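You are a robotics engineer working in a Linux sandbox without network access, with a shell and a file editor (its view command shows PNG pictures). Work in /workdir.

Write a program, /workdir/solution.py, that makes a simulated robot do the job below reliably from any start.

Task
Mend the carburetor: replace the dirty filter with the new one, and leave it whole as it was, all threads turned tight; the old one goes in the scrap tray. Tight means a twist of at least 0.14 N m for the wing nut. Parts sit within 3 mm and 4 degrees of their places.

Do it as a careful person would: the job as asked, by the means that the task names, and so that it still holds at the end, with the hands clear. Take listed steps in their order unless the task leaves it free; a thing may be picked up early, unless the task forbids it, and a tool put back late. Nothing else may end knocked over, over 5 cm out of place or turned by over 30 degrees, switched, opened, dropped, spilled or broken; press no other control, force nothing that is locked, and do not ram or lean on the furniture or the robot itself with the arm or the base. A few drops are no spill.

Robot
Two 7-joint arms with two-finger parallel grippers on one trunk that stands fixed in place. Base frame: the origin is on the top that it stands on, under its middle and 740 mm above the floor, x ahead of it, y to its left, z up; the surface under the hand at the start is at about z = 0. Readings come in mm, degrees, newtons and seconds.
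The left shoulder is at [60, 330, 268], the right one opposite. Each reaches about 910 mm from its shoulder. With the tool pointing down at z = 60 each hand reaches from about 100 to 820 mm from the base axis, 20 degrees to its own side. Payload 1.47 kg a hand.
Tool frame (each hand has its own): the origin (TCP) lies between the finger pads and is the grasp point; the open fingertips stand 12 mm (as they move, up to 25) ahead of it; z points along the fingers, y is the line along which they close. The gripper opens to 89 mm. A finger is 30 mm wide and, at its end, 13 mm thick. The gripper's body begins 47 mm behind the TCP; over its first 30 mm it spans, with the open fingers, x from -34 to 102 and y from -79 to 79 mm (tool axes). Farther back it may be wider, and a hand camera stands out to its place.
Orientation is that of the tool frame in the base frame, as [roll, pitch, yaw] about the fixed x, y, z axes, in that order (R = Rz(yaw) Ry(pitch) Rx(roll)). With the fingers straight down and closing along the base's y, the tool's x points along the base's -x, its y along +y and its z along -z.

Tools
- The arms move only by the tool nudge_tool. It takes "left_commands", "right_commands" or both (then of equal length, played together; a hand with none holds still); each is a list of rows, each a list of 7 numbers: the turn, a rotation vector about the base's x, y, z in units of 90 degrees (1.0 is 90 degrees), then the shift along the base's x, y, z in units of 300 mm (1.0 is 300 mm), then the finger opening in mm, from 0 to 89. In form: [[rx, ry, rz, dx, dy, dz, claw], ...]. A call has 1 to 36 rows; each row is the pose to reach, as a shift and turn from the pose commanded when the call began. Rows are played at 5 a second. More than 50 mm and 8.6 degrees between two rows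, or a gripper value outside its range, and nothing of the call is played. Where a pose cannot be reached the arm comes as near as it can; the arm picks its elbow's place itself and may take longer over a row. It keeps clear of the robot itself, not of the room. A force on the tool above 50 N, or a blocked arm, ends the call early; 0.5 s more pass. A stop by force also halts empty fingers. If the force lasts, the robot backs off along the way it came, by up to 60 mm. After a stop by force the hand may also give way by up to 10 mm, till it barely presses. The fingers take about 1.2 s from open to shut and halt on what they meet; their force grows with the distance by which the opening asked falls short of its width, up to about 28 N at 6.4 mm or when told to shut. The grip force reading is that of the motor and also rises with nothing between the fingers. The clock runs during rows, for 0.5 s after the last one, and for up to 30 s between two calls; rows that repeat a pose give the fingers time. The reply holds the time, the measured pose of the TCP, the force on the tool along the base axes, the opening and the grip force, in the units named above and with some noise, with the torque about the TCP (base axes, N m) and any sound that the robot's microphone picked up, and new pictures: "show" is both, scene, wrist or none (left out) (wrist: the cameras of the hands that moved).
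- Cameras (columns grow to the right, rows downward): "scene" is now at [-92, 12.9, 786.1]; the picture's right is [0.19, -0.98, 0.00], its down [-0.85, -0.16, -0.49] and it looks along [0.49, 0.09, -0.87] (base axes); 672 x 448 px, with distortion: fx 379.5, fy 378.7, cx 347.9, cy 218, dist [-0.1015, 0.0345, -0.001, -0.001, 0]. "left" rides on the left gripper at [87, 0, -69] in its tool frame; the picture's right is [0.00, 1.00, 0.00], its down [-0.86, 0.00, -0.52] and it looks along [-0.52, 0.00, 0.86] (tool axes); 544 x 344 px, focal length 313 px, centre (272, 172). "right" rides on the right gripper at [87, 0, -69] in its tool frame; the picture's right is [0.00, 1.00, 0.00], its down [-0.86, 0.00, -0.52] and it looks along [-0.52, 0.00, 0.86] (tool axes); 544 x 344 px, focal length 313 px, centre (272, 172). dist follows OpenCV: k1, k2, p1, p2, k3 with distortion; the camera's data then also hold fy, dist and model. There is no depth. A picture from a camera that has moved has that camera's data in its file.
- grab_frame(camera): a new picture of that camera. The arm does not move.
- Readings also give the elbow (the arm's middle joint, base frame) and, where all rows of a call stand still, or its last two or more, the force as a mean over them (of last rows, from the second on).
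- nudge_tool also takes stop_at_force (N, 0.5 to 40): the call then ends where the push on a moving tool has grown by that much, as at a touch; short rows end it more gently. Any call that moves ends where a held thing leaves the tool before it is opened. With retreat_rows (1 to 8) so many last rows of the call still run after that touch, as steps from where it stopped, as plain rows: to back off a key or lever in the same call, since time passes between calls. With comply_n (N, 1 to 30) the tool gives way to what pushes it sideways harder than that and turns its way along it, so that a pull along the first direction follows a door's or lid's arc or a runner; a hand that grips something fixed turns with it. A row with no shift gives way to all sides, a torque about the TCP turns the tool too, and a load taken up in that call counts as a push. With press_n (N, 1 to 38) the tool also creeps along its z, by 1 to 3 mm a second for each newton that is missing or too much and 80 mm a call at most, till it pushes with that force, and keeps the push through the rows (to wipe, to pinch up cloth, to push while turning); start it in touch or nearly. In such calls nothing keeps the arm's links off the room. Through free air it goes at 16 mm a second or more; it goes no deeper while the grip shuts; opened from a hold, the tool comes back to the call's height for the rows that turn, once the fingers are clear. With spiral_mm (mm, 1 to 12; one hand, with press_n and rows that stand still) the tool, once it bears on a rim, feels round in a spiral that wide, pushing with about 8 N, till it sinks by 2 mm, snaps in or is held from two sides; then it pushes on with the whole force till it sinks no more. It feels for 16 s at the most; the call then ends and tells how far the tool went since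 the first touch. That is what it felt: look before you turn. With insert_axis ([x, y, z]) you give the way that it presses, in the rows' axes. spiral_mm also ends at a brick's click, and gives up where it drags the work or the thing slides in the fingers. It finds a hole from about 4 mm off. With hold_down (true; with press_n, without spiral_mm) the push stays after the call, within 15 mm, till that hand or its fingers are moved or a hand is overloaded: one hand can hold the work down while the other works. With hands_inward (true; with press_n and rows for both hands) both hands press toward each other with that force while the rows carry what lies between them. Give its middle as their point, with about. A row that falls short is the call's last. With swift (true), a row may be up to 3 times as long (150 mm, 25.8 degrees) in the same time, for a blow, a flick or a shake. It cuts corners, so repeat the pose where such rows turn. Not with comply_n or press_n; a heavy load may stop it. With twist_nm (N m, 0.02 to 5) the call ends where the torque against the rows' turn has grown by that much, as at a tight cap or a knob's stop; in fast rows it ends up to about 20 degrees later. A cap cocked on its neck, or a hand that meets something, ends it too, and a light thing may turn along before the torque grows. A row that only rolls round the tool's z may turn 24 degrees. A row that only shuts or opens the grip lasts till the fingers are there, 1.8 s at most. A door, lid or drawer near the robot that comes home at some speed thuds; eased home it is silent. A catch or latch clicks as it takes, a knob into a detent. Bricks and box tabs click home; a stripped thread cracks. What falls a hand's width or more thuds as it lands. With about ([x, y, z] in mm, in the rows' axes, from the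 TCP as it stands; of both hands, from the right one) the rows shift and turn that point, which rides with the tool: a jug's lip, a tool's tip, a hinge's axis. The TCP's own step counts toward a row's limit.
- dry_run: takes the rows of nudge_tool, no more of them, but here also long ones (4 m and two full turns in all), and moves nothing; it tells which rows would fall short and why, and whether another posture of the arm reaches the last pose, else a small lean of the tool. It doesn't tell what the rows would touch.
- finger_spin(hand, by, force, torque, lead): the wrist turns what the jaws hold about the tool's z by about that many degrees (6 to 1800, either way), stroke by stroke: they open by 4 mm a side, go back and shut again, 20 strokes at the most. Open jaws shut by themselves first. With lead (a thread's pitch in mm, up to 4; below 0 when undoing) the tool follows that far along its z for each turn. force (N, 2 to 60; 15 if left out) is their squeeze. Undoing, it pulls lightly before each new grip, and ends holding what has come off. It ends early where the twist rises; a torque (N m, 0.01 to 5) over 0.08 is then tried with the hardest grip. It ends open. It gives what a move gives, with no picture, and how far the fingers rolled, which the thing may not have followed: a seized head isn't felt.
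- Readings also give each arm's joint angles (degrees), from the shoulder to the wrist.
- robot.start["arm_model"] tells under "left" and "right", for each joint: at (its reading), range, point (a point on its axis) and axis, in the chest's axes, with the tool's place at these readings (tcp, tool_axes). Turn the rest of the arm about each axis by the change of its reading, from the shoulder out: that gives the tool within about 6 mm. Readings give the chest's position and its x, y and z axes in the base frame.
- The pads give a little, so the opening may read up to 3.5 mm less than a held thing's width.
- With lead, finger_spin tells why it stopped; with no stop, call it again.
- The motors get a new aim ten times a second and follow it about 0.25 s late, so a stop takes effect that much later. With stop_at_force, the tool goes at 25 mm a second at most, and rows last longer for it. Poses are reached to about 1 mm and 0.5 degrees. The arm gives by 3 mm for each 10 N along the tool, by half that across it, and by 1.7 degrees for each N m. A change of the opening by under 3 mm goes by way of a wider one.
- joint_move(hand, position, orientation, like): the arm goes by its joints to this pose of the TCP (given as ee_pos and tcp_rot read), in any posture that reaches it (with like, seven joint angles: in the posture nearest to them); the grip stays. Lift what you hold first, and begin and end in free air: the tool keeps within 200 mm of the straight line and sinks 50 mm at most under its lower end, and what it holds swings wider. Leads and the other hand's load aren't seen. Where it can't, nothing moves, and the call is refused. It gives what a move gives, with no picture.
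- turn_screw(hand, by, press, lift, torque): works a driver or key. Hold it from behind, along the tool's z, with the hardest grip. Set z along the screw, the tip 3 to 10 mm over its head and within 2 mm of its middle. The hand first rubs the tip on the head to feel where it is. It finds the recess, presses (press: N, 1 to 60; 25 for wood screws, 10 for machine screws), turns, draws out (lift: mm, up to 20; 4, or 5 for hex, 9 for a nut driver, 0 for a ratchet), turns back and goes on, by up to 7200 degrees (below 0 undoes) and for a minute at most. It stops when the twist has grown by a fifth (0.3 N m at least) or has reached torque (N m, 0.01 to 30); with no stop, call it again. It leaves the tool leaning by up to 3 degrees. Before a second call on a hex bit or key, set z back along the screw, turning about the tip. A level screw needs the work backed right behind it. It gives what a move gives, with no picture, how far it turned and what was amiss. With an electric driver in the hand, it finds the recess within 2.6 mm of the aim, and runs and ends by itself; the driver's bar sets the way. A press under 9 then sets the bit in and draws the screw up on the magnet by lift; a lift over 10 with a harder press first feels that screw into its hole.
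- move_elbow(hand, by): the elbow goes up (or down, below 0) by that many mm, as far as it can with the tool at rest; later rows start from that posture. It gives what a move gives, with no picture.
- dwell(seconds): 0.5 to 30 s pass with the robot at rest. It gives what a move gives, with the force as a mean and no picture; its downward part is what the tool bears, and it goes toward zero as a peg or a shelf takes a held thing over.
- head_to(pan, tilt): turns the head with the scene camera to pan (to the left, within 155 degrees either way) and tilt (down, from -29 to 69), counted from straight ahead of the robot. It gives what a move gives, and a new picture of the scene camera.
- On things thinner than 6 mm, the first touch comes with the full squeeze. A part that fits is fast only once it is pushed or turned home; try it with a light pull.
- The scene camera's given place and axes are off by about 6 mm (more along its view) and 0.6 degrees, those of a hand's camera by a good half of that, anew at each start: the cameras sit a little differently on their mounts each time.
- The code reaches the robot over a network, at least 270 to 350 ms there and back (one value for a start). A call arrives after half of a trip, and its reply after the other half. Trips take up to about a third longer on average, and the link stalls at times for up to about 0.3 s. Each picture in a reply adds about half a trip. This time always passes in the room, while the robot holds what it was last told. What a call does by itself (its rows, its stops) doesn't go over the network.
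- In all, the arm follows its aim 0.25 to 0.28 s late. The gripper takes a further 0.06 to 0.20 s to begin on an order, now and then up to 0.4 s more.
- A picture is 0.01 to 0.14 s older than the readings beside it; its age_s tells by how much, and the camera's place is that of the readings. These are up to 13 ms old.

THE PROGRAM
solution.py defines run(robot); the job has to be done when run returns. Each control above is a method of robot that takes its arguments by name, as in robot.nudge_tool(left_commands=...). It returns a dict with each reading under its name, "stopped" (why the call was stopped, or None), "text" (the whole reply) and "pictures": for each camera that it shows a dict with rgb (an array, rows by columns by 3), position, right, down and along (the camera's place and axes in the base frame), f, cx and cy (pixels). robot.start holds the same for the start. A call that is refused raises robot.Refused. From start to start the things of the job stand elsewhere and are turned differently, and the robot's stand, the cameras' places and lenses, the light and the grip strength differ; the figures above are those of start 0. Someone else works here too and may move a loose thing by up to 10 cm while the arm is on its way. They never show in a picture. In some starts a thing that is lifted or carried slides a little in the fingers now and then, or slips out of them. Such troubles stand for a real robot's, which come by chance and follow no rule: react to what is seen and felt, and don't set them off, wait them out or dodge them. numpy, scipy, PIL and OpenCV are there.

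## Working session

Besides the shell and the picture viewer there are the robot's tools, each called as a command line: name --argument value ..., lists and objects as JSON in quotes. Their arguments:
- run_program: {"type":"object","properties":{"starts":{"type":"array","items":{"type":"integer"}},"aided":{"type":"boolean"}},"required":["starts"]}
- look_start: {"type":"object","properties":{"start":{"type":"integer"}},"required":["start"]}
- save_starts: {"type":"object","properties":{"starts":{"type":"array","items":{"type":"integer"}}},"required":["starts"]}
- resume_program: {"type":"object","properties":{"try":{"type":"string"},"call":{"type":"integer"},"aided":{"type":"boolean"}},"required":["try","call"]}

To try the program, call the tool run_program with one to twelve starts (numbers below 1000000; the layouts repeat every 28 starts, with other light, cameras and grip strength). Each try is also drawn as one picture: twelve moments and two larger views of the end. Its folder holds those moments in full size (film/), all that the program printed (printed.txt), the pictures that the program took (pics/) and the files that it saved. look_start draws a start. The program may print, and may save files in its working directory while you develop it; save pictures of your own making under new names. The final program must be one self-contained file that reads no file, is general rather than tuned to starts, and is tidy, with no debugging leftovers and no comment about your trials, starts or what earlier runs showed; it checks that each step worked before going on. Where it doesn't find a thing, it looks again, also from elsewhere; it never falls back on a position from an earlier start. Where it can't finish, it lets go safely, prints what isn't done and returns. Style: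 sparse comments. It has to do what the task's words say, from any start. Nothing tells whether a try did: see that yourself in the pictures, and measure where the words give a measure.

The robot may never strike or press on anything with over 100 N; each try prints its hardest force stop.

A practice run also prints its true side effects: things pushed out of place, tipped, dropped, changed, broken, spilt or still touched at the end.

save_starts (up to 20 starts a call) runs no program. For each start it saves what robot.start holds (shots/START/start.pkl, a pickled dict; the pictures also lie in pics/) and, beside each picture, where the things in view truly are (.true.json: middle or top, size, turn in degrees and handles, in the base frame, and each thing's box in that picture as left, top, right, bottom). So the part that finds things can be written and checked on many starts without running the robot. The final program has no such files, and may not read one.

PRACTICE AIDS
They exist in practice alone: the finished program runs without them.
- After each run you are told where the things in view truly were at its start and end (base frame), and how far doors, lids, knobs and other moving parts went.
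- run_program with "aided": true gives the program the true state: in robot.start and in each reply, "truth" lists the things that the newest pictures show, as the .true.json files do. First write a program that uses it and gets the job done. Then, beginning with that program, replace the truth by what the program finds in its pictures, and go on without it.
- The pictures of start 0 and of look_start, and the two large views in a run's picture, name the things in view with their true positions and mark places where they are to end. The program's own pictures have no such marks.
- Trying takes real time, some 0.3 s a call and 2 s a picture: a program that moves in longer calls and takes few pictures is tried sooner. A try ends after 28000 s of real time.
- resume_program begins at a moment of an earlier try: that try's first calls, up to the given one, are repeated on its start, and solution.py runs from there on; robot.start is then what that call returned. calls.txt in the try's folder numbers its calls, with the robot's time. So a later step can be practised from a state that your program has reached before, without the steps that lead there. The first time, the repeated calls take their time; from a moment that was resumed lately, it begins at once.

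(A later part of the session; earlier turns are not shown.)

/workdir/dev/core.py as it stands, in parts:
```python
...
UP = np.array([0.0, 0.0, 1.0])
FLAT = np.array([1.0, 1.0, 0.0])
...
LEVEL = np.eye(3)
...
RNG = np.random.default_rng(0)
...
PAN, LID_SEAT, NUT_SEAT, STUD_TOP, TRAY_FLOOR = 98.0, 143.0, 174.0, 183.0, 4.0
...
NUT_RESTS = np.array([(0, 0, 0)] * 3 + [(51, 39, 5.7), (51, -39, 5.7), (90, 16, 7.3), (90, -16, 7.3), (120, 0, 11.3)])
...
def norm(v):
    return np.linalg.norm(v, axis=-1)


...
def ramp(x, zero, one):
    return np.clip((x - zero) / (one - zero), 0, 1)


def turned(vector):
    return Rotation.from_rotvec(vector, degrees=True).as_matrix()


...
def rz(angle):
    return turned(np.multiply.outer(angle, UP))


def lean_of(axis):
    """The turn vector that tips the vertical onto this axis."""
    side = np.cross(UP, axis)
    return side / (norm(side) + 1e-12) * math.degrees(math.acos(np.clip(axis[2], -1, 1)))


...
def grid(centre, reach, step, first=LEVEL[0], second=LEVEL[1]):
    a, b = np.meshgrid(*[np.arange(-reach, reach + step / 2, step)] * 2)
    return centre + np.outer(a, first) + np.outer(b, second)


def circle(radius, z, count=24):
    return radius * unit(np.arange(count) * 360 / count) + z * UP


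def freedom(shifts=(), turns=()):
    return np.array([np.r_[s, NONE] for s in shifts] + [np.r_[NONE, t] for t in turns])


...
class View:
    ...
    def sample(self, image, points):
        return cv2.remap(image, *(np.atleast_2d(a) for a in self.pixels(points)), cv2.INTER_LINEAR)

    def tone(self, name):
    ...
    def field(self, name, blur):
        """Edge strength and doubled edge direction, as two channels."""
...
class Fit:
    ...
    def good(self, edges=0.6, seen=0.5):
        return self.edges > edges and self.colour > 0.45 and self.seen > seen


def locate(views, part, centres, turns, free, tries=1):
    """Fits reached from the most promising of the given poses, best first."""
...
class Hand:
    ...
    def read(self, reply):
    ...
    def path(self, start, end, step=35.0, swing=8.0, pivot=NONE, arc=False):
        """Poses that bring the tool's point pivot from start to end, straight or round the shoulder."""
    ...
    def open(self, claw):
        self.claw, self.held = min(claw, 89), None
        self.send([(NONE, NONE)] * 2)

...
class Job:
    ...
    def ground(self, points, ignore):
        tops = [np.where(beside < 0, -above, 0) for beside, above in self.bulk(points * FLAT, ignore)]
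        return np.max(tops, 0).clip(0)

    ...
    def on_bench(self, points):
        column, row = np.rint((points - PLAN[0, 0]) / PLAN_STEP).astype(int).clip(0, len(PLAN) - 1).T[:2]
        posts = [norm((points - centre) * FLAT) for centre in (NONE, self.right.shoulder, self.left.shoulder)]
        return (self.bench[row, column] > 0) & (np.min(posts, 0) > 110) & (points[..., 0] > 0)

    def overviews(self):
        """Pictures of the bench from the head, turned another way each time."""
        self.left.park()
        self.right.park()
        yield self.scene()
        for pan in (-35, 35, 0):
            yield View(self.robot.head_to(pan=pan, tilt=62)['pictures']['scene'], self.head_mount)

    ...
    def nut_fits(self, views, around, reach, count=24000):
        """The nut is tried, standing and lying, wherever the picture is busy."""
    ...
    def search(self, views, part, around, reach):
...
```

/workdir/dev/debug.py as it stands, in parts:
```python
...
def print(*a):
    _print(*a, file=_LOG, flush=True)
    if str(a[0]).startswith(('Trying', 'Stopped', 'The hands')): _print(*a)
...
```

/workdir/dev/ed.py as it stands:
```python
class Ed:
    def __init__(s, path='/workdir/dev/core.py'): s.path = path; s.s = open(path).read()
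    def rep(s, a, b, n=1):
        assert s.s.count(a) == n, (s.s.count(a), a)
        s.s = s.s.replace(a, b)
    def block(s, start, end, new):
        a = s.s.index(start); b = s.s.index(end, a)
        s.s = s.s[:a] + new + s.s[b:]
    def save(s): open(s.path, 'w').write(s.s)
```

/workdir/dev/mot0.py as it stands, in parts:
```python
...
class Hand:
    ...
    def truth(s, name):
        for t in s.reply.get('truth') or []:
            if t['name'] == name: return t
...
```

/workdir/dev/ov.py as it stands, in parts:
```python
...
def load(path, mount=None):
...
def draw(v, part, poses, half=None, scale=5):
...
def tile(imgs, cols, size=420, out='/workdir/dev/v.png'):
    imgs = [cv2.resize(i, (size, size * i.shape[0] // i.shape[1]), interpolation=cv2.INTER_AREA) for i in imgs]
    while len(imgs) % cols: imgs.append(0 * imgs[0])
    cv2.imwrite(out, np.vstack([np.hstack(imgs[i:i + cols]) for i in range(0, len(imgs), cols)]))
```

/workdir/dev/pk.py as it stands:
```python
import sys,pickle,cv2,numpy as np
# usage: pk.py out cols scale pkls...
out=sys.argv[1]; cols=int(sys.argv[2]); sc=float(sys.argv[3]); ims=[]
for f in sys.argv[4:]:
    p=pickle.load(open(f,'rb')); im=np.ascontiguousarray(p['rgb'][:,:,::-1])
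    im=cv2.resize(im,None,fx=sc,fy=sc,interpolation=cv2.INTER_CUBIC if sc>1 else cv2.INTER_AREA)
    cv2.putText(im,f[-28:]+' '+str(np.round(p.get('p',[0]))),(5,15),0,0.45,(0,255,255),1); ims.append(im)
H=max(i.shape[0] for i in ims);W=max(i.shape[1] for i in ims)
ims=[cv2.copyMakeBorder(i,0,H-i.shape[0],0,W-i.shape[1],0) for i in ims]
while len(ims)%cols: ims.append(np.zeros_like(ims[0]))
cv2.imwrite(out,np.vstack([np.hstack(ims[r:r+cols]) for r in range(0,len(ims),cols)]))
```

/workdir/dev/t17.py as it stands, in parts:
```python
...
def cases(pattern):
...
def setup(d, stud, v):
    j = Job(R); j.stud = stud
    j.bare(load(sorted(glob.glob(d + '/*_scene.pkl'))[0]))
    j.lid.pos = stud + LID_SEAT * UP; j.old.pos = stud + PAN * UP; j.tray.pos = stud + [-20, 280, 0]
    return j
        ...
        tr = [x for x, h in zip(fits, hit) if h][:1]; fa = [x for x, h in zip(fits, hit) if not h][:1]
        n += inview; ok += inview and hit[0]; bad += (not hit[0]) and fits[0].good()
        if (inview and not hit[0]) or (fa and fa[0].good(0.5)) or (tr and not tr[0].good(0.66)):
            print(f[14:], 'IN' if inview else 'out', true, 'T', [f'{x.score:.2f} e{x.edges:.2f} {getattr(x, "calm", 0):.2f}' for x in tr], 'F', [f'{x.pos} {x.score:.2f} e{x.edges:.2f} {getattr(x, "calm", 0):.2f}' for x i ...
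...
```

```bash
cd /workdir && cat > dev/t18.py <<'EOF'
import sys; sys.path.insert(0, '/workdir/dev')
from t17 import *
rows = []
for d, stud, f in itertools.chain(*(cases(p) for p in ['/workdir/runs/031_*', '/workdir/runs/028_*', '/workdir/runs/02[1457]_*'])):
    v = load(f); j = setup(d, stud, v)
    t = v.truth.get('wing nut'); true = np.array(t['centre']) if t else None
    scene = v.d['cam'] == 'scene'
    ax = v.axes[2] * 0.86 + v.axes[1] * 0.08
    around = stud if scene else (v.eye - ax * v.eye[2] / ax[2]) * FLAT
    fits = j.nut_fits([v], around, 450 if scene else 150)[:4]
    if true is not None and scene: fits += j.nut_fits([v], true * FLAT, 30, 3000)[:1]
    got = False
    for x in fits:
        m = x.pos + 9.5 * x.turn[:, 2]
        hit = true is not None and norm(m - true) < (30 if scene else 10)
        if hit and got: continue
        got |= hit
        ring = m + np.vstack([circle(r, 0, 36) for r in (25, 31)]) @ v.axes
        s = v.sample(norm(v.field('any', 1.2)), ring).ravel()
        g = v.sample(v.tone('green'), ring).mean()
        rows.append((hit, scene, x.score, x.edges, s.mean(), np.median(s), g, x.pos[2]))
        if hit and (s.mean() > 0.04 or g < 0.8): print('T', f[14:], np.round(rows[-1][2:], 3).tolist())
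r = np.array(rows, float); np.save('/workdir/dev/r18.npy', r)
np.set_printoptions(precision=3)
for sc in (0, 1):
    for h in (1, 0):
        q = r[(r[:, 0] == h) & (r[:, 1] == sc) & (r[:, 3] > 0.45)]
        print('scene' if sc else 'wrist', 'true' if h else 'false', len(q)); print(np.percentile(q[:, 2:7], [0, 5, 50, 95, 100], axis=0).T) if len(q) else 0
EOF
python dev/t18.py
```

```text
T 031_start66/007_right.pkl [0.161, 0.697, 0.068, 0.057, 1.0, 0.0]
T 031_start66/008_right.pkl [0.165, 0.684, 0.066, 0.055, 1.0, 0.0]
T 031_start66/009_right.pkl [0.164, 0.729, 0.071, 0.063, 1.0, 0.0]
T 031_start66/036_right.pkl [0.187, 0.754, 0.07, 0.065, 1.0, 0.0]
T 031_start66/039_right.pkl [0.178, 0.727, 0.066, 0.058, 1.0, 0.0]
T 031_start66/042_right.pkl [0.19, 0.818, 0.083, 0.059, 1.0, 0.0]
T 031_start66/043_right.pkl [0.178, 0.74, 0.074, 0.069, 1.0, 0.0]
T 031_start67/007_right.pkl [0.159, 0.708, 0.075, 0.071, 1.0, 0.0]
T 031_start67/032_right.pkl [0.177, 0.758, 0.072, 0.064, 1.0, 0.0]
T 031_start68/007_right.pkl [0.172, 0.736, 0.06, 0.05, 1.0, 0.0]
T 031_start68/032_right.pkl [0.181, 0.751, 0.057, 0.045, 1.0, 0.0]
T 031_start69/007_right.pkl [0.157, 0.716, 0.068, 0.055, 1.0, 0.0]
T 031_start69/032_right.pkl [0.175, 0.734, 0.067, 0.06, 1.0, 0.0]
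T 031_start70/007_right.pkl [0.167, 0.745, 0.065, 0.056, 1.0, 0.0]
T 031_start70/033_right.pkl [0.171, 0.699, 0.07, 0.065, 1.0, 0.0]
T 031_start70/035_right.pkl [0.168, 0.71, 0.068, 0.059, 1.0, 0.0]
T 031_start71/007_right.pkl [0.162, 0.73, 0.064, 0.051, 1.0, 0.0]
T 031_start71/032_right.pkl [0.178, 0.765, 0.065, 0.054, 1.0, 0.0]
T 031_start72/007_right.pkl [0.167, 0.731, 0.07, 0.061, 1.0, 0.0]
T 031_start72/032_right.pkl [0.183, 0.774, 0.068, 0.061, 1.0, 0.0]
T 031_start73/007_right.pkl [0.16, 0.717, 0.072, 0.057, 1.0, 0.0]
T 031_start73/008_right.pkl [0.162, 0.693, 0.072, 0.063, 1.0, 0.0]
T 031_start73/009_right.pkl [0.163, 0.716, 0.072, 0.065, 1.0, 0.0]
T 031_start73/010_scene.pkl [0.099, 0.591, 0.322, 0.265, 0.877, 0.0]
T 031_start73/017_scene.pkl [0.098, 0.572, 0.282, 0.223, 0.913, 0.0]
T 031_start73/020_scene.pkl [0.11, 0.597, 0.346, 0.297, 0.813, 0.0]
T 031_start73/023_left.pkl [0.195, 0.782, 0.087, 0.061, 1.0, 0.0]
T 031_start73/048_right.pkl [0.181, 0.756, 0.069, 0.058, 1.0, 0.0]
T 031_start74/007_right.pkl [0.161, 0.721, 0.069, 0.054, 1.0, 0.0]
T 031_start74/033_right.pkl [0.169, 0.72, 0.074, 0.067, 1.0, 0.0]
T 031_start75/007_right.pkl [0.168, 0.754, 0.074, 0.064, 1.0, 0.0]
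T 031_start75/033_right.pkl [0.171, 0.718, 0.077, 0.068, 1.0, 0.0]
T 031_start75/035_right.pkl [0.186, 0.724, 0.07, 0.052, 1.0, 11.3]
T 031_start75/036_right.pkl [0.195, 0.73, 0.066, 0.053, 1.0, 11.3]
T 031_start75/039_right.pkl [0.214, 0.831, 0.101, 0.072, 1.0, 7.3]
T 031_start75/040_right.pkl [0.193, 0.836, 0.086, 0.076, 1.0, 7.3]
T 031_start75/043_right.pkl [0.195, 0.768, 0.075, 0.067, 1.0, 0.0]
T 031_start76/007_right.pkl [0.165, 0.736, 0.064, 0.052, 1.0, 0.0]
T 031_start76/032_right.pkl [0.18, 0.735, 0.065, 0.042, 1.0, 0.0]
T 031_start78/007_right.pkl [0.166, 0.716, 0.072, 0.063, 1.0, 0.0]
T 031_start78/032_right.pkl [0.182, 0.741, 0.075, 0.052, 1.0, 0.0]
T 028_start56/007_right.pkl [0.166, 0.713, 0.071, 0.063, 1.0, 0.0]
T 028_start56/033_right.pkl [0.18, 0.75, 0.073, 0.06, 1.0, 0.0]
T 028_start57/007_right.pkl [0.145, 0.667, 0.068, 0.057, 1.0, 0.0]
T 028_start57/033_right.pkl [0.177, 0.736, 0.071, 0.064, 1.0, 0.0]
T 028_start58/007_right.pkl [0.162, 0.722, 0.071, 0.061, 1.0, 0.0]
T 028_start58/036_right.pkl [0.16, 0.736, 0.067, 0.057, 1.0, 0.0]
T 028_start59/007_right.pkl [0.157, 0.701, 0.074, 0.069, 1.0, 0.0]
T 028_start59/032_right.pkl [0.181, 0.734, 0.076, 0.068, 1.0, 0.0]
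T 028_start60/007_right.pkl [0.162, 0.737, 0.065, 0.057, 1.0, 0.0]
T 028_start60/032_right.pkl [0.175, 0.72, 0.067, 0.06, 1.0, 0.0]
T 028_start61/007_right.pkl [0.167, 0.714, 0.072, 0.066, 1.0, 0.0]
T 028_start61/038_right.pkl [0.181, 0.754, 0.071, 0.063, 1.0, 0.0]
T 028_start62/007_right.pkl [0.168, 0.737, 0.075, 0.068, 1.0, 0.0]
T 028_start62/035_right.pkl [0.173, 0.731, 0.078, 0.059, 1.0, 0.0]
T 028_start63/007_right.pkl [0.165, 0.723, 0.068, 0.061, 1.0, 0.0]
T 028_start63/033_right.pkl [0.177, 0.714, 0.065, 0.055, 1.0, 0.0]
T 028_start64/007_right.pkl [0.161, 0.698, 0.069, 0.062, 1.0, 0.0]
T 028_start64/033_right.pkl [0.176, 0.756, 0.071, 0.06, 1.0, 0.0]
T 028_start65/007_right.pkl [0.161, 0.743, 0.074, 0.058, 1.0, 0.0]
T 028_start65/033_right.pkl [0.176, 0.726, 0.079, 0.052, 1.0, 0.0]
T 028_start77/007_right.pkl [0.168, 0.732, 0.071, 0.06, 1.0, 0.0]
T 028_start77/036_right.pkl [0.164, 0.741, 0.074, 0.057, 1.0, 0.0]
T 028_start81/007_right.pkl [0.167, 0.734, 0.07, 0.057, 1.0, 0.0]
T 028_start81/033_right.pkl [0.162, 0.727, 0.07, 0.063, 1.0, 0.0]
T 021_start38/007_right.pkl [0.167, 0.744, 0.068, 0.052, 1.0, 0.0]
T 021_start38/032_right.pkl [0.18, 0.76, 0.06, 0.049, 1.0, 0.0]
T 021_start38/034_right.pkl [0.204, 0.75, 0.082, 0.079, 1.0, 0.0]
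T 021_start38/035_right.pkl [0.207, 0.782, 0.082, 0.072, 1.0, 0.0]
T 021_start40/007_right.pkl [0.166, 0.721, 0.061, 0.046, 1.0, 0.0]
T 021_start40/034_right.pkl [0.178, 0.742, 0.065, 0.055, 1.0, 0.0]
T 021_start41/007_right.pkl [0.155, 0.721, 0.072, 0.058, 1.0, 0.0]
T 021_start41/035_right.pkl [0.164, 0.673, 0.071, 0.054, 1.0, 0.0]
T 021_start41/036_right.pkl [0.182, 0.709, 0.079, 0.059, 1.0, 0.0]
T 021_start45/007_right.pkl [0.159, 0.726, 0.07, 0.066, 1.0, 0.0]
T 021_start45/035_right.pkl [0.177, 0.733, 0.063, 0.053, 1.0, 0.0]
T 021_start45/037_right.pkl [0.216, 0.872, 0.088, 0.071, 1.0, 7.3]
T 021_start45/038_right.pkl [0.201, 0.791, 0.1, 0.065, 1.0, 7.3]
T 021_start47/007_right.pkl [0.149, 0.663, 0.073, 0.063, 1.0, 0.0]
T 021_start47/008_right.pkl [0.184, 0.772, 0.088, 0.075, 1.0, 0.0]
T 021_start47/033_right.pkl [0.166, 0.727, 0.072, 0.056, 1.0, -0.0]
T 021_start48/008_left.pkl [0.177, 0.775, 0.084, 0.064, 1.0, 0.0]
T 021_start48/009_scene.pkl [0.109, 0.619, 0.147, 0.105, 1.0, 0.0]
T 021_start48/010_scene.pkl [0.083, 0.5, 0.13, 0.103, 1.0, -0.0]
T 021_start48/011_scene.pkl [0.117, 0.567, 0.166, 0.12, 1.0, 0.0]
T 021_start48/012_scene.pkl [0.103, 0.508, 0.137, 0.102, 1.0, 5.7]
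T 021_start48/017_left.pkl [0.189, 0.766, 0.064, 0.051, 1.0, 0.0]
T 021_start48/047_right.pkl [0.176, 0.706, 0.075, 0.065, 1.0, -0.0]
T 021_start49/007_right.pkl [0.166, 0.748, 0.066, 0.048, 1.0, 0.0]
T 021_start49/033_right.pkl [0.172, 0.774, 0.068, 0.049, 1.0, 0.0]
T 021_start50/007_right.pkl [0.164, 0.732, 0.069, 0.055, 1.0, 0.0]
T 021_start50/032_right.pkl [0.173, 0.693, 0.074, 0.063, 1.0, 0.0]
T 021_start50/033_right.pkl [0.192, 0.764, 0.075, 0.06, 1.0, 0.0]
T 021_start51/007_right.pkl [0.162, 0.723, 0.074, 0.061, 1.0, 0.0]
T 021_start51/035_right.pkl [0.176, 0.752, 0.083, 0.075, 1.0, 0.0]
T 021_start53/007_right.pkl [0.157, 0.723, 0.075, 0.063, 1.0, 0.0]
T 021_start55/007_right.pkl [0.157, 0.697, 0.068, 0.053, 1.0, 0.0]
T 021_start55/033_right.pkl [0.18, 0.752, 0.066, 0.058, 1.0, 0.0]
T 024_start45/001_right.pkl [0.181, 0.691, 0.082, 0.074, 1.0, 0.0]
T 024_start45/002_right.pkl [0.172, 0.736, 0.068, 0.061, 1.0, 0.0]
T 024_start45/004_right.pkl [0.18, 0.715, 0.086, 0.075, 1.0, 0.0]
T 024_start45/006_right.pkl [0.171, 0.733, 0.092, 0.09, 1.0, 0.0]
T 024_start45/008_right.pkl [0.181, 0.754, 0.086, 0.075, 1.0, 5.7]
T 024_start45/009_right.pkl [0.16, 0.642, 0.088, 0.076, 1.0, 5.7]
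T 024_start45/010_scene.pkl [0.139, 0.628, 0.156, 0.134, 1.0, 5.7]
T 024_start45/011_scene.pkl [0.126, 0.635, 0.142, 0.125, 1.0, 5.7]
T 025_start45/001_right.pkl [0.161, 0.722, 0.074, 0.063, 1.0, -0.0]
T 025_start45/004_right.pkl [0.21, 0.791, 0.109, 0.086, 1.0, 11.3]
T 025_start45/005_right.pkl [0.216, 0.795, 0.082, 0.053, 1.0, 11.3]
T 025_start45/008_right.pkl [0.198, 0.759, 0.11, 0.085, 1.0, 7.3]
T 025_start45/009_right.pkl [0.183, 0.859, 0.112, 0.096, 1.0, 7.3]
T 025_start45/012_right.pkl [0.178, 0.72, 0.082, 0.061, 1.0, 0.0]
T 027_start45/001_right.pkl [0.162, 0.752, 0.074, 0.063, 1.0, 0.0]
T 027_start45/004_right.pkl [0.172, 0.754, 0.132, 0.074, 1.0, 0.0]
T 027_start45/007_right.pkl [0.173, 0.759, 0.068, 0.051, 1.0, 0.0]
T 027_start45/010_right.pkl [0.181, 0.765, 0.07, 0.054, 1.0, 0.0]
T 027_start45/013_right.pkl [0.166, 0.738, 0.191, 0.103, 0.838, 0.0]
T 027_start45/016_right.pkl [0.162, 0.715, 0.088, 0.069, 1.0, 0.0]
T 027_start45/019_right.pkl [0.191, 0.747, 0.101, 0.067, 1.0, 0.0]
T 027_start45/022_right.pkl [0.198, 0.761, 0.116, 0.09, 1.0, 0.0]
T 027_start45/025_right.pkl [0.189, 0.782, 0.076, 0.06, 1.0, 0.0]
wrist true 112
[[0.145 0.157 0.173 0.202 0.216]
 [0.642 0.692 0.734 0.793 0.872]
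 [0.057 0.064 0.072 0.105 0.191]
 [0.042 0.05  0.061 0.082 0.103]
 [0.838 1.    1.    1.    1.   ]]
wrist false 144
[[0.1   0.11  0.121 0.138 0.15 ]
 [0.451 0.467 0.534 0.619 0.67 ]
 [0.124 0.183 0.283 0.358 0.426]
 [0.08  0.122 0.233 0.343 0.426]
 [0.    0.    0.401 0.609 0.686]]
scene true 9
[[0.083 0.089 0.109 0.134 0.139]
 [0.5   0.503 0.591 0.633 0.635]
 [0.13  0.133 0.156 0.336 0.346]
 [0.102 0.102 0.125 0.284 0.297]
 [0.813 0.838 1.    1.    1.   ]]
scene false 36
[[0.114 0.117 0.123 0.141 0.153]
 [0.452 0.495 0.574 0.638 0.664]
 [0.169 0.208 0.344 0.438 0.461]
 [0.128 0.177 0.3   0.432 0.49 ]
 [0.    0.    0.445 0.655 0.677]]
```

```bash
cd /workdir && python - <<'EOF'
import sys; sys.path.insert(0, '/workdir/dev')
from ed import Ed
e = Ed()
e.block("    def nut_fits(self", "    def search(self", '''    def nut_fits(self, views, around, reach, count=24000):
        """The nut is tried, standing and lying, wherever the picture is busy amid bare bench or another plain face."""
        view = views[0]
        size = round(28 * view.focal[0] / norm(around - view.eye))
        ring = cv2.circle(np.zeros((2 * size + 1,) * 2, np.float32), (size, size), size, 1)
        strength = norm(view.field('any', 0.7))
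        green, clutter = (cv2.filter2D(image, -1, ring / ring.sum()) for image in (view.tone('green'), strength))
        alone = np.maximum(ramp(green, 0.55, 0.85), ramp(clutter, 0.3, 0.2))
        busy = cv2.GaussianBlur(strength, (0, 0), size / 5) - norm(view.field('any', size / 5))
        points = grid(around * FLAT, reach, 4)
        points = np.vstack([points, points + np.outer(self.ground(points, self.nut), UP)])
        chance = view.sample(busy * alone, (points + 8 * UP).reshape(-1, math.isqrt(len(points) // 2), 3)).ravel()
        on_sight = points + (view.eye - points) * ((LID_SEAT - points[:, 2:]) / (view.eye[2] - points[:, 2:]))
        hidden = (points[:, 2] < PAN) & (norm((on_sight - self.stud) * FLAT) < 78)
        chance = chance.clip(0).astype(float) ** 3 * (self.on_bench(points) & ~hidden) + 1e-12
        middle = points[RNG.choice(len(points), count, p=chance / chance.sum())] + RNG.normal(0, 2, (count, 3)) * FLAT
        tilt, roll, lift = RNG.choice(NUT_RESTS, count).T
        turns = rz(RNG.uniform(0, 360, count)) @ turned(np.outer(tilt, LEVEL[0])) @ rz(roll)
        centres = middle + np.outer(lift, UP) - 8 * turns[:, :, 2] * FLAT
        fits = locate(views, self.nut, centres, turns, freedom(3 * LEVEL[:2], [10 * UP]), 8)
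        for fit in fits:
            weight = view.sample(alone, fit.pos + 9 * fit.turn[:, 2]).item()
            fit.score, fit.colour = fit.score * weight, fit.colour * weight
            fit.calm = view.sample(clutter, fit.pos + 9 * fit.turn[:, 2]).item()
        return sorted(fits, key=lambda fit: -fit.score)

''')
e.save()
EOF
python dev/t17.py '/workdir/runs/031_*' '/workdir/runs/028_*' '/workdir/runs/02[1457]_*' 2>&1 | tail -40
cat > dev/t19.py <<'EOF'
import sys; sys.path.insert(0, '/workdir/dev')
from t17 import *
for d in sorted(glob.glob('/workdir/runs/031_*'))[:6]:
    m = re.search(r'stud \[([-0-9.]+), ([-0-9.]+)', open(d + '/log.txt').read()); stud = np.array([float(m[1]), float(m[2]), 0])
    # the picture in which the lid is looked for has no nut; the survey pictures have it on the stud
    mount = load(sorted(glob.glob(d + '/*_right.pkl'))[-1]).d['mount']
    for f in sorted(glob.glob(d + '/*_right.pkl'))[:2]:
        v = load(f, mount); j = setup(d, stud, v)
        fits = j.nut_fits([v], stud + 183 * UP, 150)
        print(f[14:], ' | '.join(f'{x.pos} t{norm(lean_of(x.turn[:, 2])):.0f} {x.score:.2f} e{x.edges:.2f} c{x.colour:.2f} {x.calm:.2f}' for x in fits[:2]))
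EOF
python dev/t19.py
```

```text
031_start73/021_left.pkl out [485. -63.  10.] T [] F ['[236.3 -37.9   7.3] 0.12 e0.51 0.20']
031_start73/023_left.pkl IN [485. -63.  10.] T ['0.20 e0.78 0.12'] F ['[356.1  87.6  11.3] 0.09 e0.56 0.22']
031_start73/048_right.pkl IN [485. -63.  10.] T ['0.18 e0.76 0.11'] F ['[356.8 -46.5   7.3] 0.11 e0.53 0.15']
031_start74/007_right.pkl IN [430. -70.  10.] T ['0.16 e0.72 0.12'] F ['[ 396.4 -172.6    0. ] 0.10 e0.55 0.22']
031_start75/007_right.pkl IN [ 415. -131.   10.] T ['0.17 e0.75 0.12'] F ['[ 405.2 -255.8    0. ] 0.10 e0.62 0.22']
031_start75/035_right.pkl IN [ 430. -157.    6.] T ['0.19 e0.72 0.13'] F ['[ 425.8 -143.9    5.7] 0.13 e0.61 0.13']
031_start75/039_right.pkl IN [ 395. -160.    7.] T ['0.21 e0.83 0.20'] F ['[357.6 -46.7   5.7] 0.05 e0.52 0.25']
031_start75/040_right.pkl IN [ 395. -160.    7.] T ['0.19 e0.84 0.18'] F ['[357.2 -46.5   5.7] 0.06 e0.56 0.25']
031_start78/007_right.pkl IN [ 401. -247.   10.] T ['0.17 e0.72 0.11'] F ['[ 385.2 -459.5    5.7] 0.11 e0.51 0.19']
028_start56/007_right.pkl IN [486.  -9.  10.] T ['0.17 e0.71 0.11'] F ['[427.3 -85.7   0. ] 0.11 e0.52 0.20']
028_start56/033_right.pkl IN [486.  -9.  10.] T ['0.18 e0.75 0.10'] F ['[354.8   2.4   7.3] 0.12 e0.57 0.16']
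028_start58/007_right.pkl IN [ 396. -233.   10.] T ['0.16 e0.71 0.11'] F ['[ 388.5 -471.7    5.7] 0.11 e0.51 0.19']
028_start60/007_right.pkl IN [ 440. -156.   10.] T ['0.16 e0.73 0.13'] F ['[ 305.5 -219.9    7.3] 0.12 e0.51 0.20']
028_start64/007_right.pkl IN [436. -65.  10.] T ['0.16 e0.71 0.10'] F ['[ 376.2 -132.7    0. ] 0.13 e0.58 0.20']
028_start81/007_right.pkl IN [ 406. -136.   10.] T ['0.17 e0.74 0.12'] F ['[ 322.9 -232.1    0. ] 0.09 e0.52 0.22']
021_start41/036_right.pkl IN [ 420. -279.   10.] T ['0.18 e0.71 0.11'] F ['[ 432.8 -268.5    5.7] 0.10 e0.50 0.15']
021_start44/007_right.pkl IN [297.  43. 181.] T ['0.07 e0.48 0.24'] F ['[241.2 106.4   7.3] 0.11 e0.54 0.17']
021_start44/008_right.pkl IN [297.  43. 181.] T ['0.03 e0.51 0.27'] F ['[219.9 205.2   5.7] 0.10 e0.44 0.18']
021_start47/007_right.pkl IN [ 420. -130.   10.] T ['0.15 e0.66 0.13'] F ['[ 286.2 -213.9    0. ] 0.09 e0.50 0.22']
021_start47/008_right.pkl IN [ 420. -130.   10.] T ['0.18 e0.77 0.14'] F ['[ 268.1 -232.5    7.3] 0.11 e0.55 0.17']
021_start48/008_left.pkl IN [ 408. -159.   10.] T ['0.18 e0.77 0.13'] F ['[ 209.6 -262.7    5.7] 0.08 e0.55 0.22']
021_start48/009_scene.pkl IN [ 408. -159.   10.] T [] F ['[261.3  18.3 161.7] 0.10 e0.60 0.21']
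021_start48/010_scene.pkl IN [ 408. -159.   10.] T [] F ['[526.8 501.3   0. ] 0.11 e0.38 0.19']
021_start48/011_scene.pkl IN [ 408. -159.   10.] T ['0.12 e0.57 0.21'] F ['[294.2  97.8 163.3] 0.11 e0.36 0.18']
021_start48/012_scene.pkl IN [ 408. -159.   10.] T [] F ['[205.9 474.2  11.3] 0.10 e0.29 0.19']
021_start48/015_left.pkl out [ 408. -159.   10.] T [] F ['[364.7  99.9   5.7] 0.12 e0.55 0.20']
021_start48/016_left.pkl out [ 408. -159.   10.] T [] F ['[357.5 -42.5   5.7] 0.08 e0.52 0.23']
021_start48/047_right.pkl IN [ 408. -159.   10.] T ['0.18 e0.71 0.12'] F ['[ 396.4 -147.9    5.7] 0.10 e0.55 0.13']
021_start53/007_right.pkl IN [ 425. -124.   10.] T ['0.16 e0.71 0.12'] F ['[ 444.1 -251.8    7.3] 0.08 e0.52 0.22']
021_start55/007_right.pkl IN [460. -47.  10.] T ['0.16 e0.72 0.10'] F ['[ 354.4 -116.5    7.3] 0.09 e0.52 0.22']
021_start55/033_right.pkl IN [460. -47.  10.] T ['0.18 e0.75 0.10'] F ['[359.    2.6   7.3] 0.11 e0.55 0.18']
024_start45/009_right.pkl IN [ 431. -370.   11.] T ['0.16 e0.64 0.12'] F ['[ 427.3 -379.9   11.3] 0.08 e0.50 0.13']
024_start45/010_scene.pkl IN [ 431. -370.   11.] T [] F ['[ 518. -396.    0.] 0.10 e0.34 0.19']
024_start45/011_scene.pkl IN [ 431. -370.   11.] T [] F ['[331.8 127.8   0. ] 0.12 e0.53 0.20']
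025_start45/008_right.pkl IN [ 381. -157.    7.] T ['0.20 e0.76 0.22'] F ['[ 362.9 -151.8    5.7] 0.11 e0.50 0.19']
025_start45/009_right.pkl IN [ 381. -157.    7.] T ['0.18 e0.86 0.24'] F ['[362.9 -41.2   7.3] 0.12 e0.61 0.18']
027_start45/007_right.pkl IN [ 392. -208.   10.] T ['0.17 e0.75 0.11'] F ['[254.8 -30.6   0. ] 0.12 e0.51 0.19']
027_start45/010_right.pkl IN [ 382. -293.   10.] T ['0.18 e0.76 0.11'] F ['[360.  -51.2   5.7] 0.07 e0.50 0.24']
027_start45/022_right.pkl IN [ 401. -241.   10.] T ['0.20 e0.75 0.16'] F ['[358.7 -49.    5.7] 0.08 e0.60 0.23']
found 113 of 123 false accepted 1
031_start66/001_right.pkl [300.4  29.6 174. ] t0 0.18 e0.72 c0.97 0.20 | [300.4  29.6 174. ] t0 0.18 e0.73 c0.97 0.20
031_start66/002_right.pkl [296.1  57.5 181.3] t90 0.11 e0.42 c1.00 0.17 | [317.1  47.4 181.3] t90 0.11 e0.45 c1.00 0.19
031_start67/001_right.pkl [299.   81.1 174. ] t0 0.17 e0.68 c0.97 0.20 | [299.1  81.1 174. ] t0 0.17 e0.68 c0.97 0.20
031_start67/002_right.pkl [315.9  92.8 181.3] t90 0.11 e0.52 c1.00 0.19 | [313.6  99.9 181.3] t90 0.11 e0.49 c1.00 0.18
031_start68/001_right.pkl [299.8  29.8 174. ] t0 0.15 e0.70 c0.81 0.22 | [295.8  29.2 183. ] t0 0.14 e0.70 c0.80 0.22
031_start68/002_right.pkl [314.7  50.7 181.3] t90 0.12 e0.55 c1.00 0.18 | [303.6  56.2 161.7] t51 0.11 e0.44 c1.00 0.13
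031_start69/001_right.pkl [300.6  30.5 174. ] t0 0.14 e0.72 c0.79 0.22 | [300.6  30.5 174. ] t0 0.14 e0.72 c0.79 0.22
031_start69/002_right.pkl [318.   47.5 181.3] t90 0.12 e0.52 c1.00 0.19 | [287.8  53.3 181.3] t90 0.11 e0.44 c1.00 0.18
031_start70/001_right.pkl [299.3  29.4 174. ] t0 0.17 e0.77 c0.92 0.21 | [299.3  29.4 174. ] t0 0.17 e0.77 c0.91 0.21
031_start70/002_right.pkl [313.8  51.1 181.3] t90 0.11 e0.50 c1.00 0.18 | [294.5  57.8 181.3] t90 0.11 e0.42 c1.00 0.15
031_start71/001_right.pkl [299.3  29.5 174. ] t0 0.16 e0.78 c0.91 0.21 | [299.3  29.4 174. ] t0 0.16 e0.77 c0.91 0.21
031_start71/002_right.pkl [313.4  49.9 181.3] t90 0.11 e0.51 c1.00 0.17 | [313.4  49.9 181.3] t90 0.11 e0.51 c1.00 0.17
```

```bash
cd /workdir && python dev/pk.py dev/v.png 2 1.2 runs/021_start44/007_right.pkl runs/021_start44/008_right.pkl runs/031_start66/002_right.pkl runs/031_start73/007_right.pkl; python - <<'EOF'
import pickle
for n in ('007','008'): print([t for t in pickle.load(open(f'/workdir/runs/021_start44/{n}_right.pkl','rb'))['truth'] if t['name']=='wing nut'])
EOF
```

```text
[{'name': 'wing nut', 'centre': [297.0, 43.0, 181.0], 'size': [38.0, 14.0, 19.0], 'yaw': -143.0, 'tilt': 90, 'foot_top_z': [174.0, 188.0]}]
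[{'name': 'wing nut', 'centre': [297.0, 43.0, 181.0], 'size': [38.0, 14.0, 19.0], 'yaw': -143.0, 'tilt': 90, 'foot_top_z': [174.0, 188.0]}]
```

View /workdir/dev/v.png

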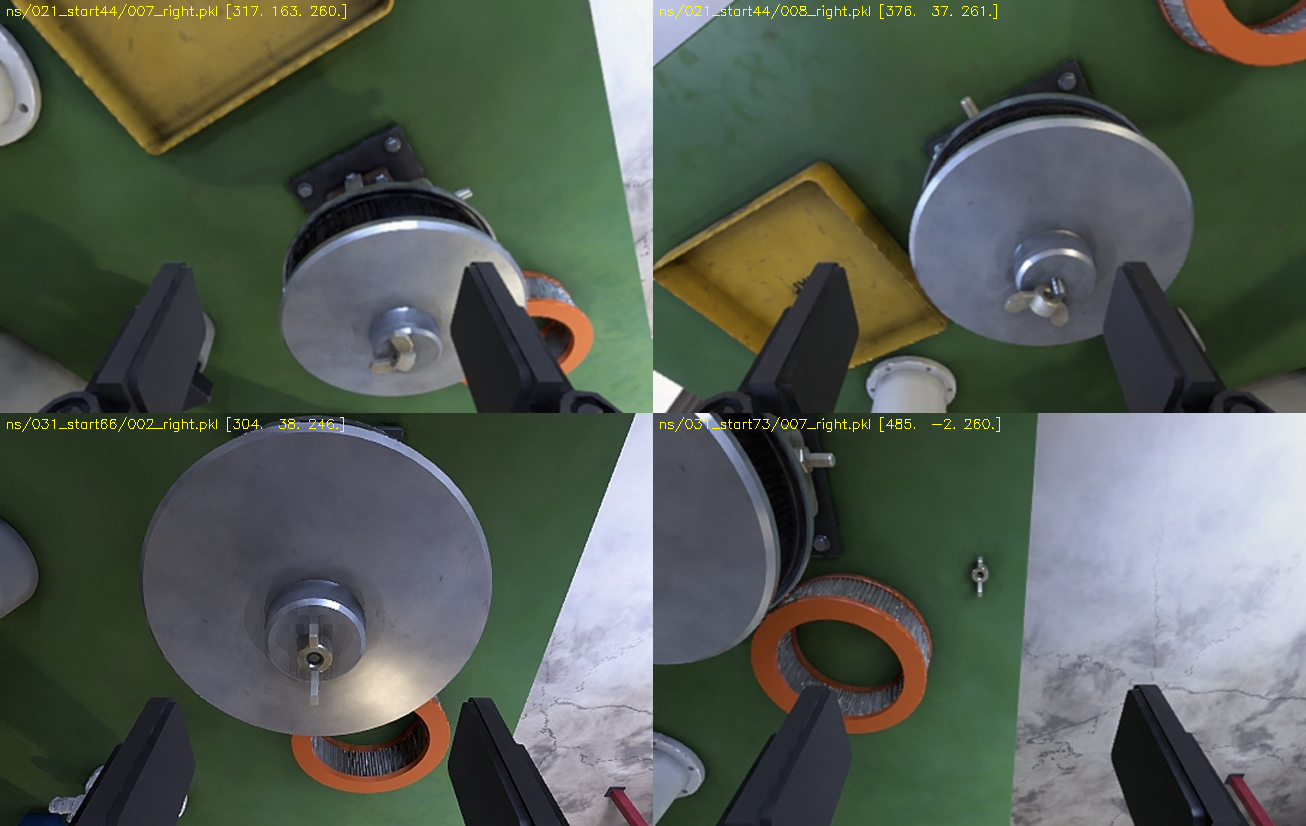

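```bash
cd /workdir && for f in runs/0[12][0-9]_*/printed.txt runs/02[1-9]_*/log.txt runs/03*/log.txt; do grep -A4 "^Trying again: .* slipped out" $f | grep "^recover" | sed "s|^|${f:5:12} |" | sed -E 's/yaw -?[0-9]+ tilt [0-9.]+ e[0-9.]+ c[0-9.]+ s[0-9.]+//' | cut -c1-130; done | sort -k3,4 -s | uniq
```

```text
020_start8/p recover  dirty filter [299.4  74.4 216.5]  TRUE [336.0, 80.0, 129.0] yaw 94.0 tilt 0 err [-35.6  -4.5 112.5]
028_start61/ recover  dirty filter [300.8  29.1 215.2]  TRUE [266.0, 45.0, 129.0] yaw 89.0 tilt 0 err [ 34.5 -15.8 111.2]
028_start62/ recover  dirty filter [299.3 129.3 216.2]  TRUE [333.0, 141.0, 129.0] yaw 90.0 tilt 0 err [-33.4 -11.6 112.2]
021_start45/ recover  lid [ 396.4 -434.1  221.1]  TRUE [402.0, -436.0, 16.0] yaw 87.0 tilt 0 err [ -5.6   1.9 220.6]
028_start77/ recover  lid [ 430.8 -150.   220.8]  TRUE [438.0, -149.0, 16.0] yaw 95.0 tilt 0 err [ -7.2  -1.  220.3]
028_start77/ recover  lid [ 436.6 -148.9  221.9]  TRUE [438.0, -149.0, 16.0] yaw 90.0 tilt 0 err [ -1.6  -0.  221.4]
031_start66/ recover  lid [ 396.6 -429.1  221. ]  TRUE [397.0, -430.0, 16.0] yaw 84.0 tilt 0 err [ -0.4   0.9 220.5]
028_start61/ recover  new filter [ 284.6 -168.4  217. ]  TRUE [287.0, -167.0, 25.0] yaw 85.0 tilt 0 err [ -2.4  -1.5 217. ]
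020_start0/p recover  wing nut [ 404.4 -250.7  256.5]  TRUE [406.0, -269.0, 10.0] yaw -91.0 tilt 0 err [ -1.6  16.  255.7]
020_start5/p recover  wing nut [ 478.5 -133.6   69.1]  TRUE [479.0, -132.0, 10.0] yaw -91.0 tilt 0 err [-0.4 -1.7 68.6]
021_start45/ recover  wing nut [ 407.  -272.4  211.8]  TRUE [361.0, -272.0, 7.0] yaw -91.0 tilt 90 err [ 45.9  -0.4 214.3]
021_start48/ recover  wing nut [ 418.5 -280.3  234.4]  TRUE [408.0, -159.0, 10.0] yaw -91.0 tilt 0 err [  10.5 -121.3  233.9]
027_start45/ recover  wing nut [ 390.3 -215.8  230.5]  TRUE [392.0, -208.0, 10.0] yaw 110.0 tilt 0 err [ -1.7  -7.8 230. ]
031_start66/ recover  wing nut [ 409.7 -349.9  229. ]  TRUE [448.0, -284.0, 10.0] yaw -160.0 tilt 0 err [-38.3 -65.9 228.5]
031_start75/ recover  wing nut [ 417.7 -129.7  175.6]  TRUE [430.0, -157.0, 6.0] yaw -169.0 tilt 120 err [-12.4  27.2 179.1]
```

```bash
cd /workdir && python - <<'EOF'
import sys; sys.path.insert(0, '/workdir/dev')
from ed import Ed
e = Ed()
e.block("    def nut_fits(self", "    def search(self", '''    def nut_fits(self, views, around, reach, count=24000):
        """The nut is tried, standing and lying, wherever the picture is busy on top of a thing or amid bare bench."""
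        view = views[0]
        size = round(28 * view.focal[0] / norm(around - view.eye))
        busy = cv2.GaussianBlur(norm(view.field('any', 0.7)), (0, 0), size / 5) - norm(view.field('any', size / 5))
        ring = cv2.circle(np.zeros((2 * size + 1,) * 2, np.float32), (size, size), size, 1)
        bare = ramp(cv2.filter2D(view.tone('green') + view.tone('yellow'), -1, ring / ring.sum()), 0.65, 0.85)

        def likely(points):
            on_sight = points + (view.eye - points) * ((LID_SEAT - points[:, 2:]) / (view.eye[2] - points[:, 2:]))
            shown = norm((on_sight - self.stud) * FLAT) > 78
            return np.where(points[:, 2] > PAN, 1, shown * view.sample(bare, points)[0]) * self.on_bench(points)

        points = grid(around * FLAT, reach, 3)
        points = np.vstack([points, points + np.outer(self.ground(points, self.nut).clip(0, NUT_SEAT), UP)])
        chance = (view.sample(busy, points + 8 * UP)[0].clip(0) * likely(points + 8 * UP)) ** 2 + 1e-12
        middle = points[RNG.choice(len(points), count, p=chance / chance.sum())] + RNG.normal(0, 2, (count, 3)) * FLAT
        tilt, roll, lift = RNG.choice(NUT_RESTS, count).T
        turns = rz(RNG.uniform(0, 360, count)) @ turned(np.outer(tilt, LEVEL[0])) @ rz(roll)
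        centres = middle + np.outer(lift, UP) - 8 * turns[:, :, 2] * FLAT
        fits = locate(views, self.nut, centres, turns, freedom(3 * LEVEL[:2], [10 * UP]), 10)
        return [fit for fit in fits if likely(fit.pos + 8 * fit.turn[None, :, 2]) > 0.5]

''')
e.save()
EOF
cat > dev/t19.py <<'EOF'
import sys; sys.path.insert(0, '/workdir/dev')
from t17 import *
def show(tag, fits): print(tag, ' | '.join(f'{x.pos + 9.5 * x.turn[:, 2]} t{norm(lean_of(x.turn[:, 2])):.0f} {x.score:.3f} e{x.edges:.2f}' for x in fits[:3]))
d = '/workdir/runs/021_start44'; stud = np.array([300., 30, 0])
a, b = load(d + '/007_right.pkl'), load(d + '/008_right.pkl'); j = setup(d, stud, a)
for views in ([a], [b], [b, a], [a, b]):
    t0 = time.time(); fits = j.nut_fits(views, stud + 183 * UP, 150); show(f'{len(views)} {time.time() - t0:.1f}s', fits)
fits = j.nut_fits([b, a], np.array([297, 43, 183.]), 6); show('near', fits)
f = locate([b, a], j.nut, fits[0].pos, fits[0].turn, freedom(2 * LEVEL, 4 * LEVEL)); show('free', f)
tile([draw(v, j.nut, [(f[0].pos, f[0].turn)]) for v in (a, b)], 2)
for d in sorted(glob.glob('/workdir/runs/031_*'))[:5]:
    m = re.search(r'stud \[([-0-9.]+), ([-0-9.]+)', open(d + '/log.txt').read()); stud = np.array([float(m[1]), float(m[2]), 0])
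    mount = load(sorted(glob.glob(d + '/*_right.pkl'))[-1]).d['mount']
    vs = [load(f, mount) for f in sorted(glob.glob(d + '/*_right.pkl'))[:4]]; j = setup(d, stud, vs[0])
    for views in ([vs[1]], [vs[3]], [vs[1], vs[3]]): show(d[-7:], j.nut_fits(views, stud + 183 * UP, 150))
EOF
python dev/t19.py
```

```text
1 1.0s [297.2  45.2 181.3] t90 0.120 e0.48 | [292.6  52.9 181.3] t90 0.117 e0.39 | [296.4  40.  180.6] t120 0.116 e0.56
1 1.0s [314.1  35.8 181.3] t90 0.127 e0.52 | [278.6  47.  163.3] t90 0.120 e0.51 | [308.3  34.  185.7] t51 0.112 e0.43
2 1.6s [296.1  42.2 181.3] t90 0.116 e0.48 | [295.8  42.4 181.3] t90 0.103 e0.43 | [314.2  36.5 181.3] t90 0.101 e0.40
2 1.2s [296.1  42.2 181.3] t90 0.116 e0.47 | [295.8  42.4 181.3] t90 0.103 e0.43 | [314.1  36.5 181.3] t90 0.101 e0.41
near [296.   42.  181.3] t90 0.115 e0.46 | [295.9  42.4 181.3] t90 0.103 e0.43 | [295.8  42.4 181.3] t90 0.103 e0.44
free [296.1  42.4 180.2] t90 0.152 e0.66
start66 [295.1  46.3 181.3] t90 0.116 e0.51 | [309.1  50.3 181.3] t90 0.112 e0.52 | [298.7  48.4 181.3] t90 0.109 e0.43
start66 [300.6  29.  183.5] t0 0.171 e0.75 | [300.6  29.  183.5] t0 0.170 e0.75 | [310.8  18.9 181.3] t90 0.108 e0.42
start66 [300.6  29.4 183.5] t0 0.156 e0.71 | [300.6  29.4 183.5] t0 0.155 e0.71 | [300.6  29.3 183.5] t0 0.155 e0.71
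start67 [306.1  93.9 181.3] t90 0.113 e0.48 | [306.3  93.7 181.3] t90 0.113 e0.47 | [299.2 103.4 181.3] t90 0.111 e0.46
start67 [299.7  80.6 183.5] t0 0.151 e0.73 | [299.7  80.6 183.5] t0 0.151 e0.73 | [312.1  69.4 181.3] t90 0.114 e0.44
start67 [299.6  81.3 183.5] t0 0.143 e0.68 | [299.5  81.3 183.5] t0 0.142 e0.67 | [299.1  80.  185.7] t51 0.088 e0.33
start68 [308.3  43.7 181.3] t90 0.120 e0.56 | [292.7  44.1 181.3] t90 0.117 e0.51 | [302.4  48.9 167.7] t51 0.112 e0.44
start68 [300.5  29.6 183.5] t0 0.171 e0.75 | [300.5  29.5 183.5] t0 0.169 e0.75 | [292.7  15.3 181.3] t90 0.120 e0.49
start68 [300.5  29.9 183.5] t0 0.161 e0.73 | [300.5  30.  183.5] t0 0.161 e0.73 | [313.1  21.2 162.6] t120 0.092 e0.41
start69 [311.2  32.  163.3] t90 0.129 e0.56 | [309.8  42.7 181.3] t90 0.116 e0.51 | [302.2 -50.3 163.7] t51 0.115 e0.56
start69 [300.6  29.5 183.5] t0 0.158 e0.78 | [300.6  29.5 183.5] t0 0.157 e0.78 | [292.9  15.3 181.3] t90 0.117 e0.49
start69 [300.8  30.  183.5] t0 0.135 e0.68 | [300.8  30.1 183.5] t0 0.135 e0.68 | [309.6  33.3 181.3] t90 0.090 e0.36
start70 [296.1  48.6 181.3] t90 0.109 e0.41 | [295.4  47.9 181.3] t90 0.108 e0.41 | [305.   48.  167.7] t51 0.107 e0.39
start70 [299.5  29.2 183.5] t0 0.170 e0.78 | [299.5  29.1 183.5] t0 0.169 e0.78 | [299.8   7.5 181.3] t90 0.107 e0.41
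start70 [299.7  29.6 183.5] t0 0.152 e0.75 | [299.7  29.6 183.5] t0 0.152 e0.74 | [299.4  31.  185.7] t51 0.094 e0.36
```

View /workdir/dev/v.png

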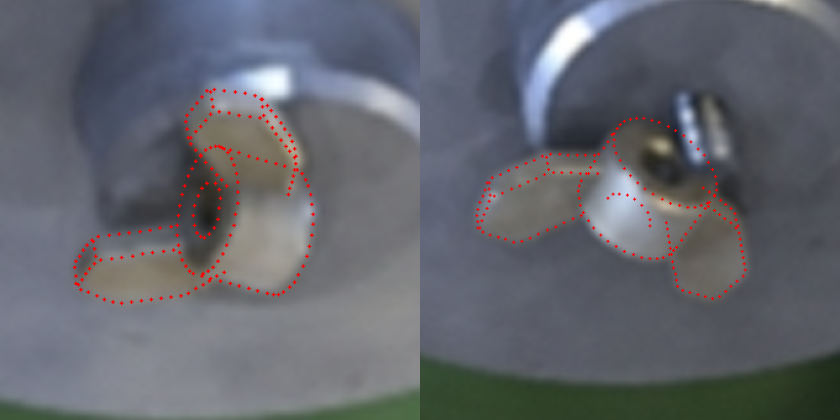

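```bash
cd /workdir && python - <<'EOF'
import sys; sys.path.insert(0, '/workdir/dev')
from ed import Ed
e = Ed()
e.rep("""        for view in self.overviews():
            yield from (fit.pos for fit in self.search([view], part, self.stud, 450)[:2] if fit.good(0.45))
""", """        if part is not self.nut:        # too small for the head's camera
            for view in self.overviews():
                yield from (fit.pos for fit in self.search([view], part, self.stud, 450)[:2] if fit.good(0.45))
""")
e.rep("""                fit = self.search(views, part, guess, 150)[0]
                if not fit.good(0.45, 0.25):
                    break
""", """                fit = next(iter(self.search(views, part, guess, 150)), None)
                if not (fit and fit.good(0.4, 0.25)):
                    break
""")
e.save()
EOF
sed -i "s/        scene = v.d\['cam'\] == 'scene'/        scene = v.d['cam'] == 'scene'\n        if scene: continue/; s/ok += inview and hit\[0\]; bad += (not hit\[0\]) and fits\[0\].good()/hit = hit or [False]; ok += inview and hit[0]; bad += bool(fits) and (not hit[0]) and fits[0].good()/; s/(fa and fa\[0\].good(0.5))/(fa and not hit[0] and fa[0].good(0.4))/" dev/t17.py; python dev/t17.py '/workdir/runs/031_*' '/workdir/runs/028_*' '/workdir/runs/02[1457]_*' 2>&1 | tail -40
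```

```text
031_start73/011_right.pkl out [485. -63.  10.] T [] F ['[301.9  64.6 161.7] 0.12 e0.52 0.00']
031_start73/012_right.pkl out [485. -63.  10.] T [] F ['[366.1 -19.5 157.7] 0.11 e0.55 0.00']
031_start73/013_right.pkl out [485. -63.  10.] T [] F ['[324.1 -51.6 104. ] 0.13 e0.45 0.00']
031_start73/014_right.pkl out [485. -63.  10.] T [] F ['[278.   54.5 163.3] 0.11 e0.48 0.00']
031_start73/015_right.pkl out [485. -63.  10.] T [] F ['[229.2  67.6 104. ] 0.12 e0.50 0.00']
031_start73/016_right.pkl out [485. -63.  10.] T [] F ['[297.3  56.2 163.3] 0.11 e0.40 0.00']
031_start73/019_left.pkl out [485. -63.  10.] T [] F ['[391.6 305.    0. ] 0.07 e0.40 0.00']
031_start73/021_left.pkl out [485. -63.  10.] T [] F ['[274.7   4.8 163.3] 0.13 e0.51 0.00']
031_start73/022_left.pkl out [485. -63.  10.] T [] F ['[343.1 -32.6 104. ] 0.12 e0.48 0.00']
021_start44/007_right.pkl IN [297.  43. 181.] T ['0.12 e0.48 0.00'] F ['[368.1  64.8 109.7] 0.12 e0.54 0.00']
021_start44/008_right.pkl IN [297.  43. 181.] T [] F ['[320.6  43.  181.3] 0.13 e0.52 0.00']
021_start48/013_left.pkl out [ 408. -159.   10.] T [] F ['[296.5   2.1 161.7] 0.12 e0.53 0.00']
021_start48/014_left.pkl out [ 408. -159.   10.] T [] F ['[365.  -10.4 104. ] 0.13 e0.50 0.00']
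021_start48/015_left.pkl out [ 408. -159.   10.] T [] F ['[378.5   9.7 104. ] 0.12 e0.48 0.00']
021_start48/016_left.pkl out [ 408. -159.   10.] T [] F ['[359.9 -38.4 111.3] 0.12 e0.54 0.00']
024_start45/009_right.pkl IN [ 431. -370.   11.] T ['0.16 e0.64 0.00'] F ['[ 427.3 -379.9   11.3] 0.08 e0.50 0.00']
found 113 of 114 false accepted 0
```

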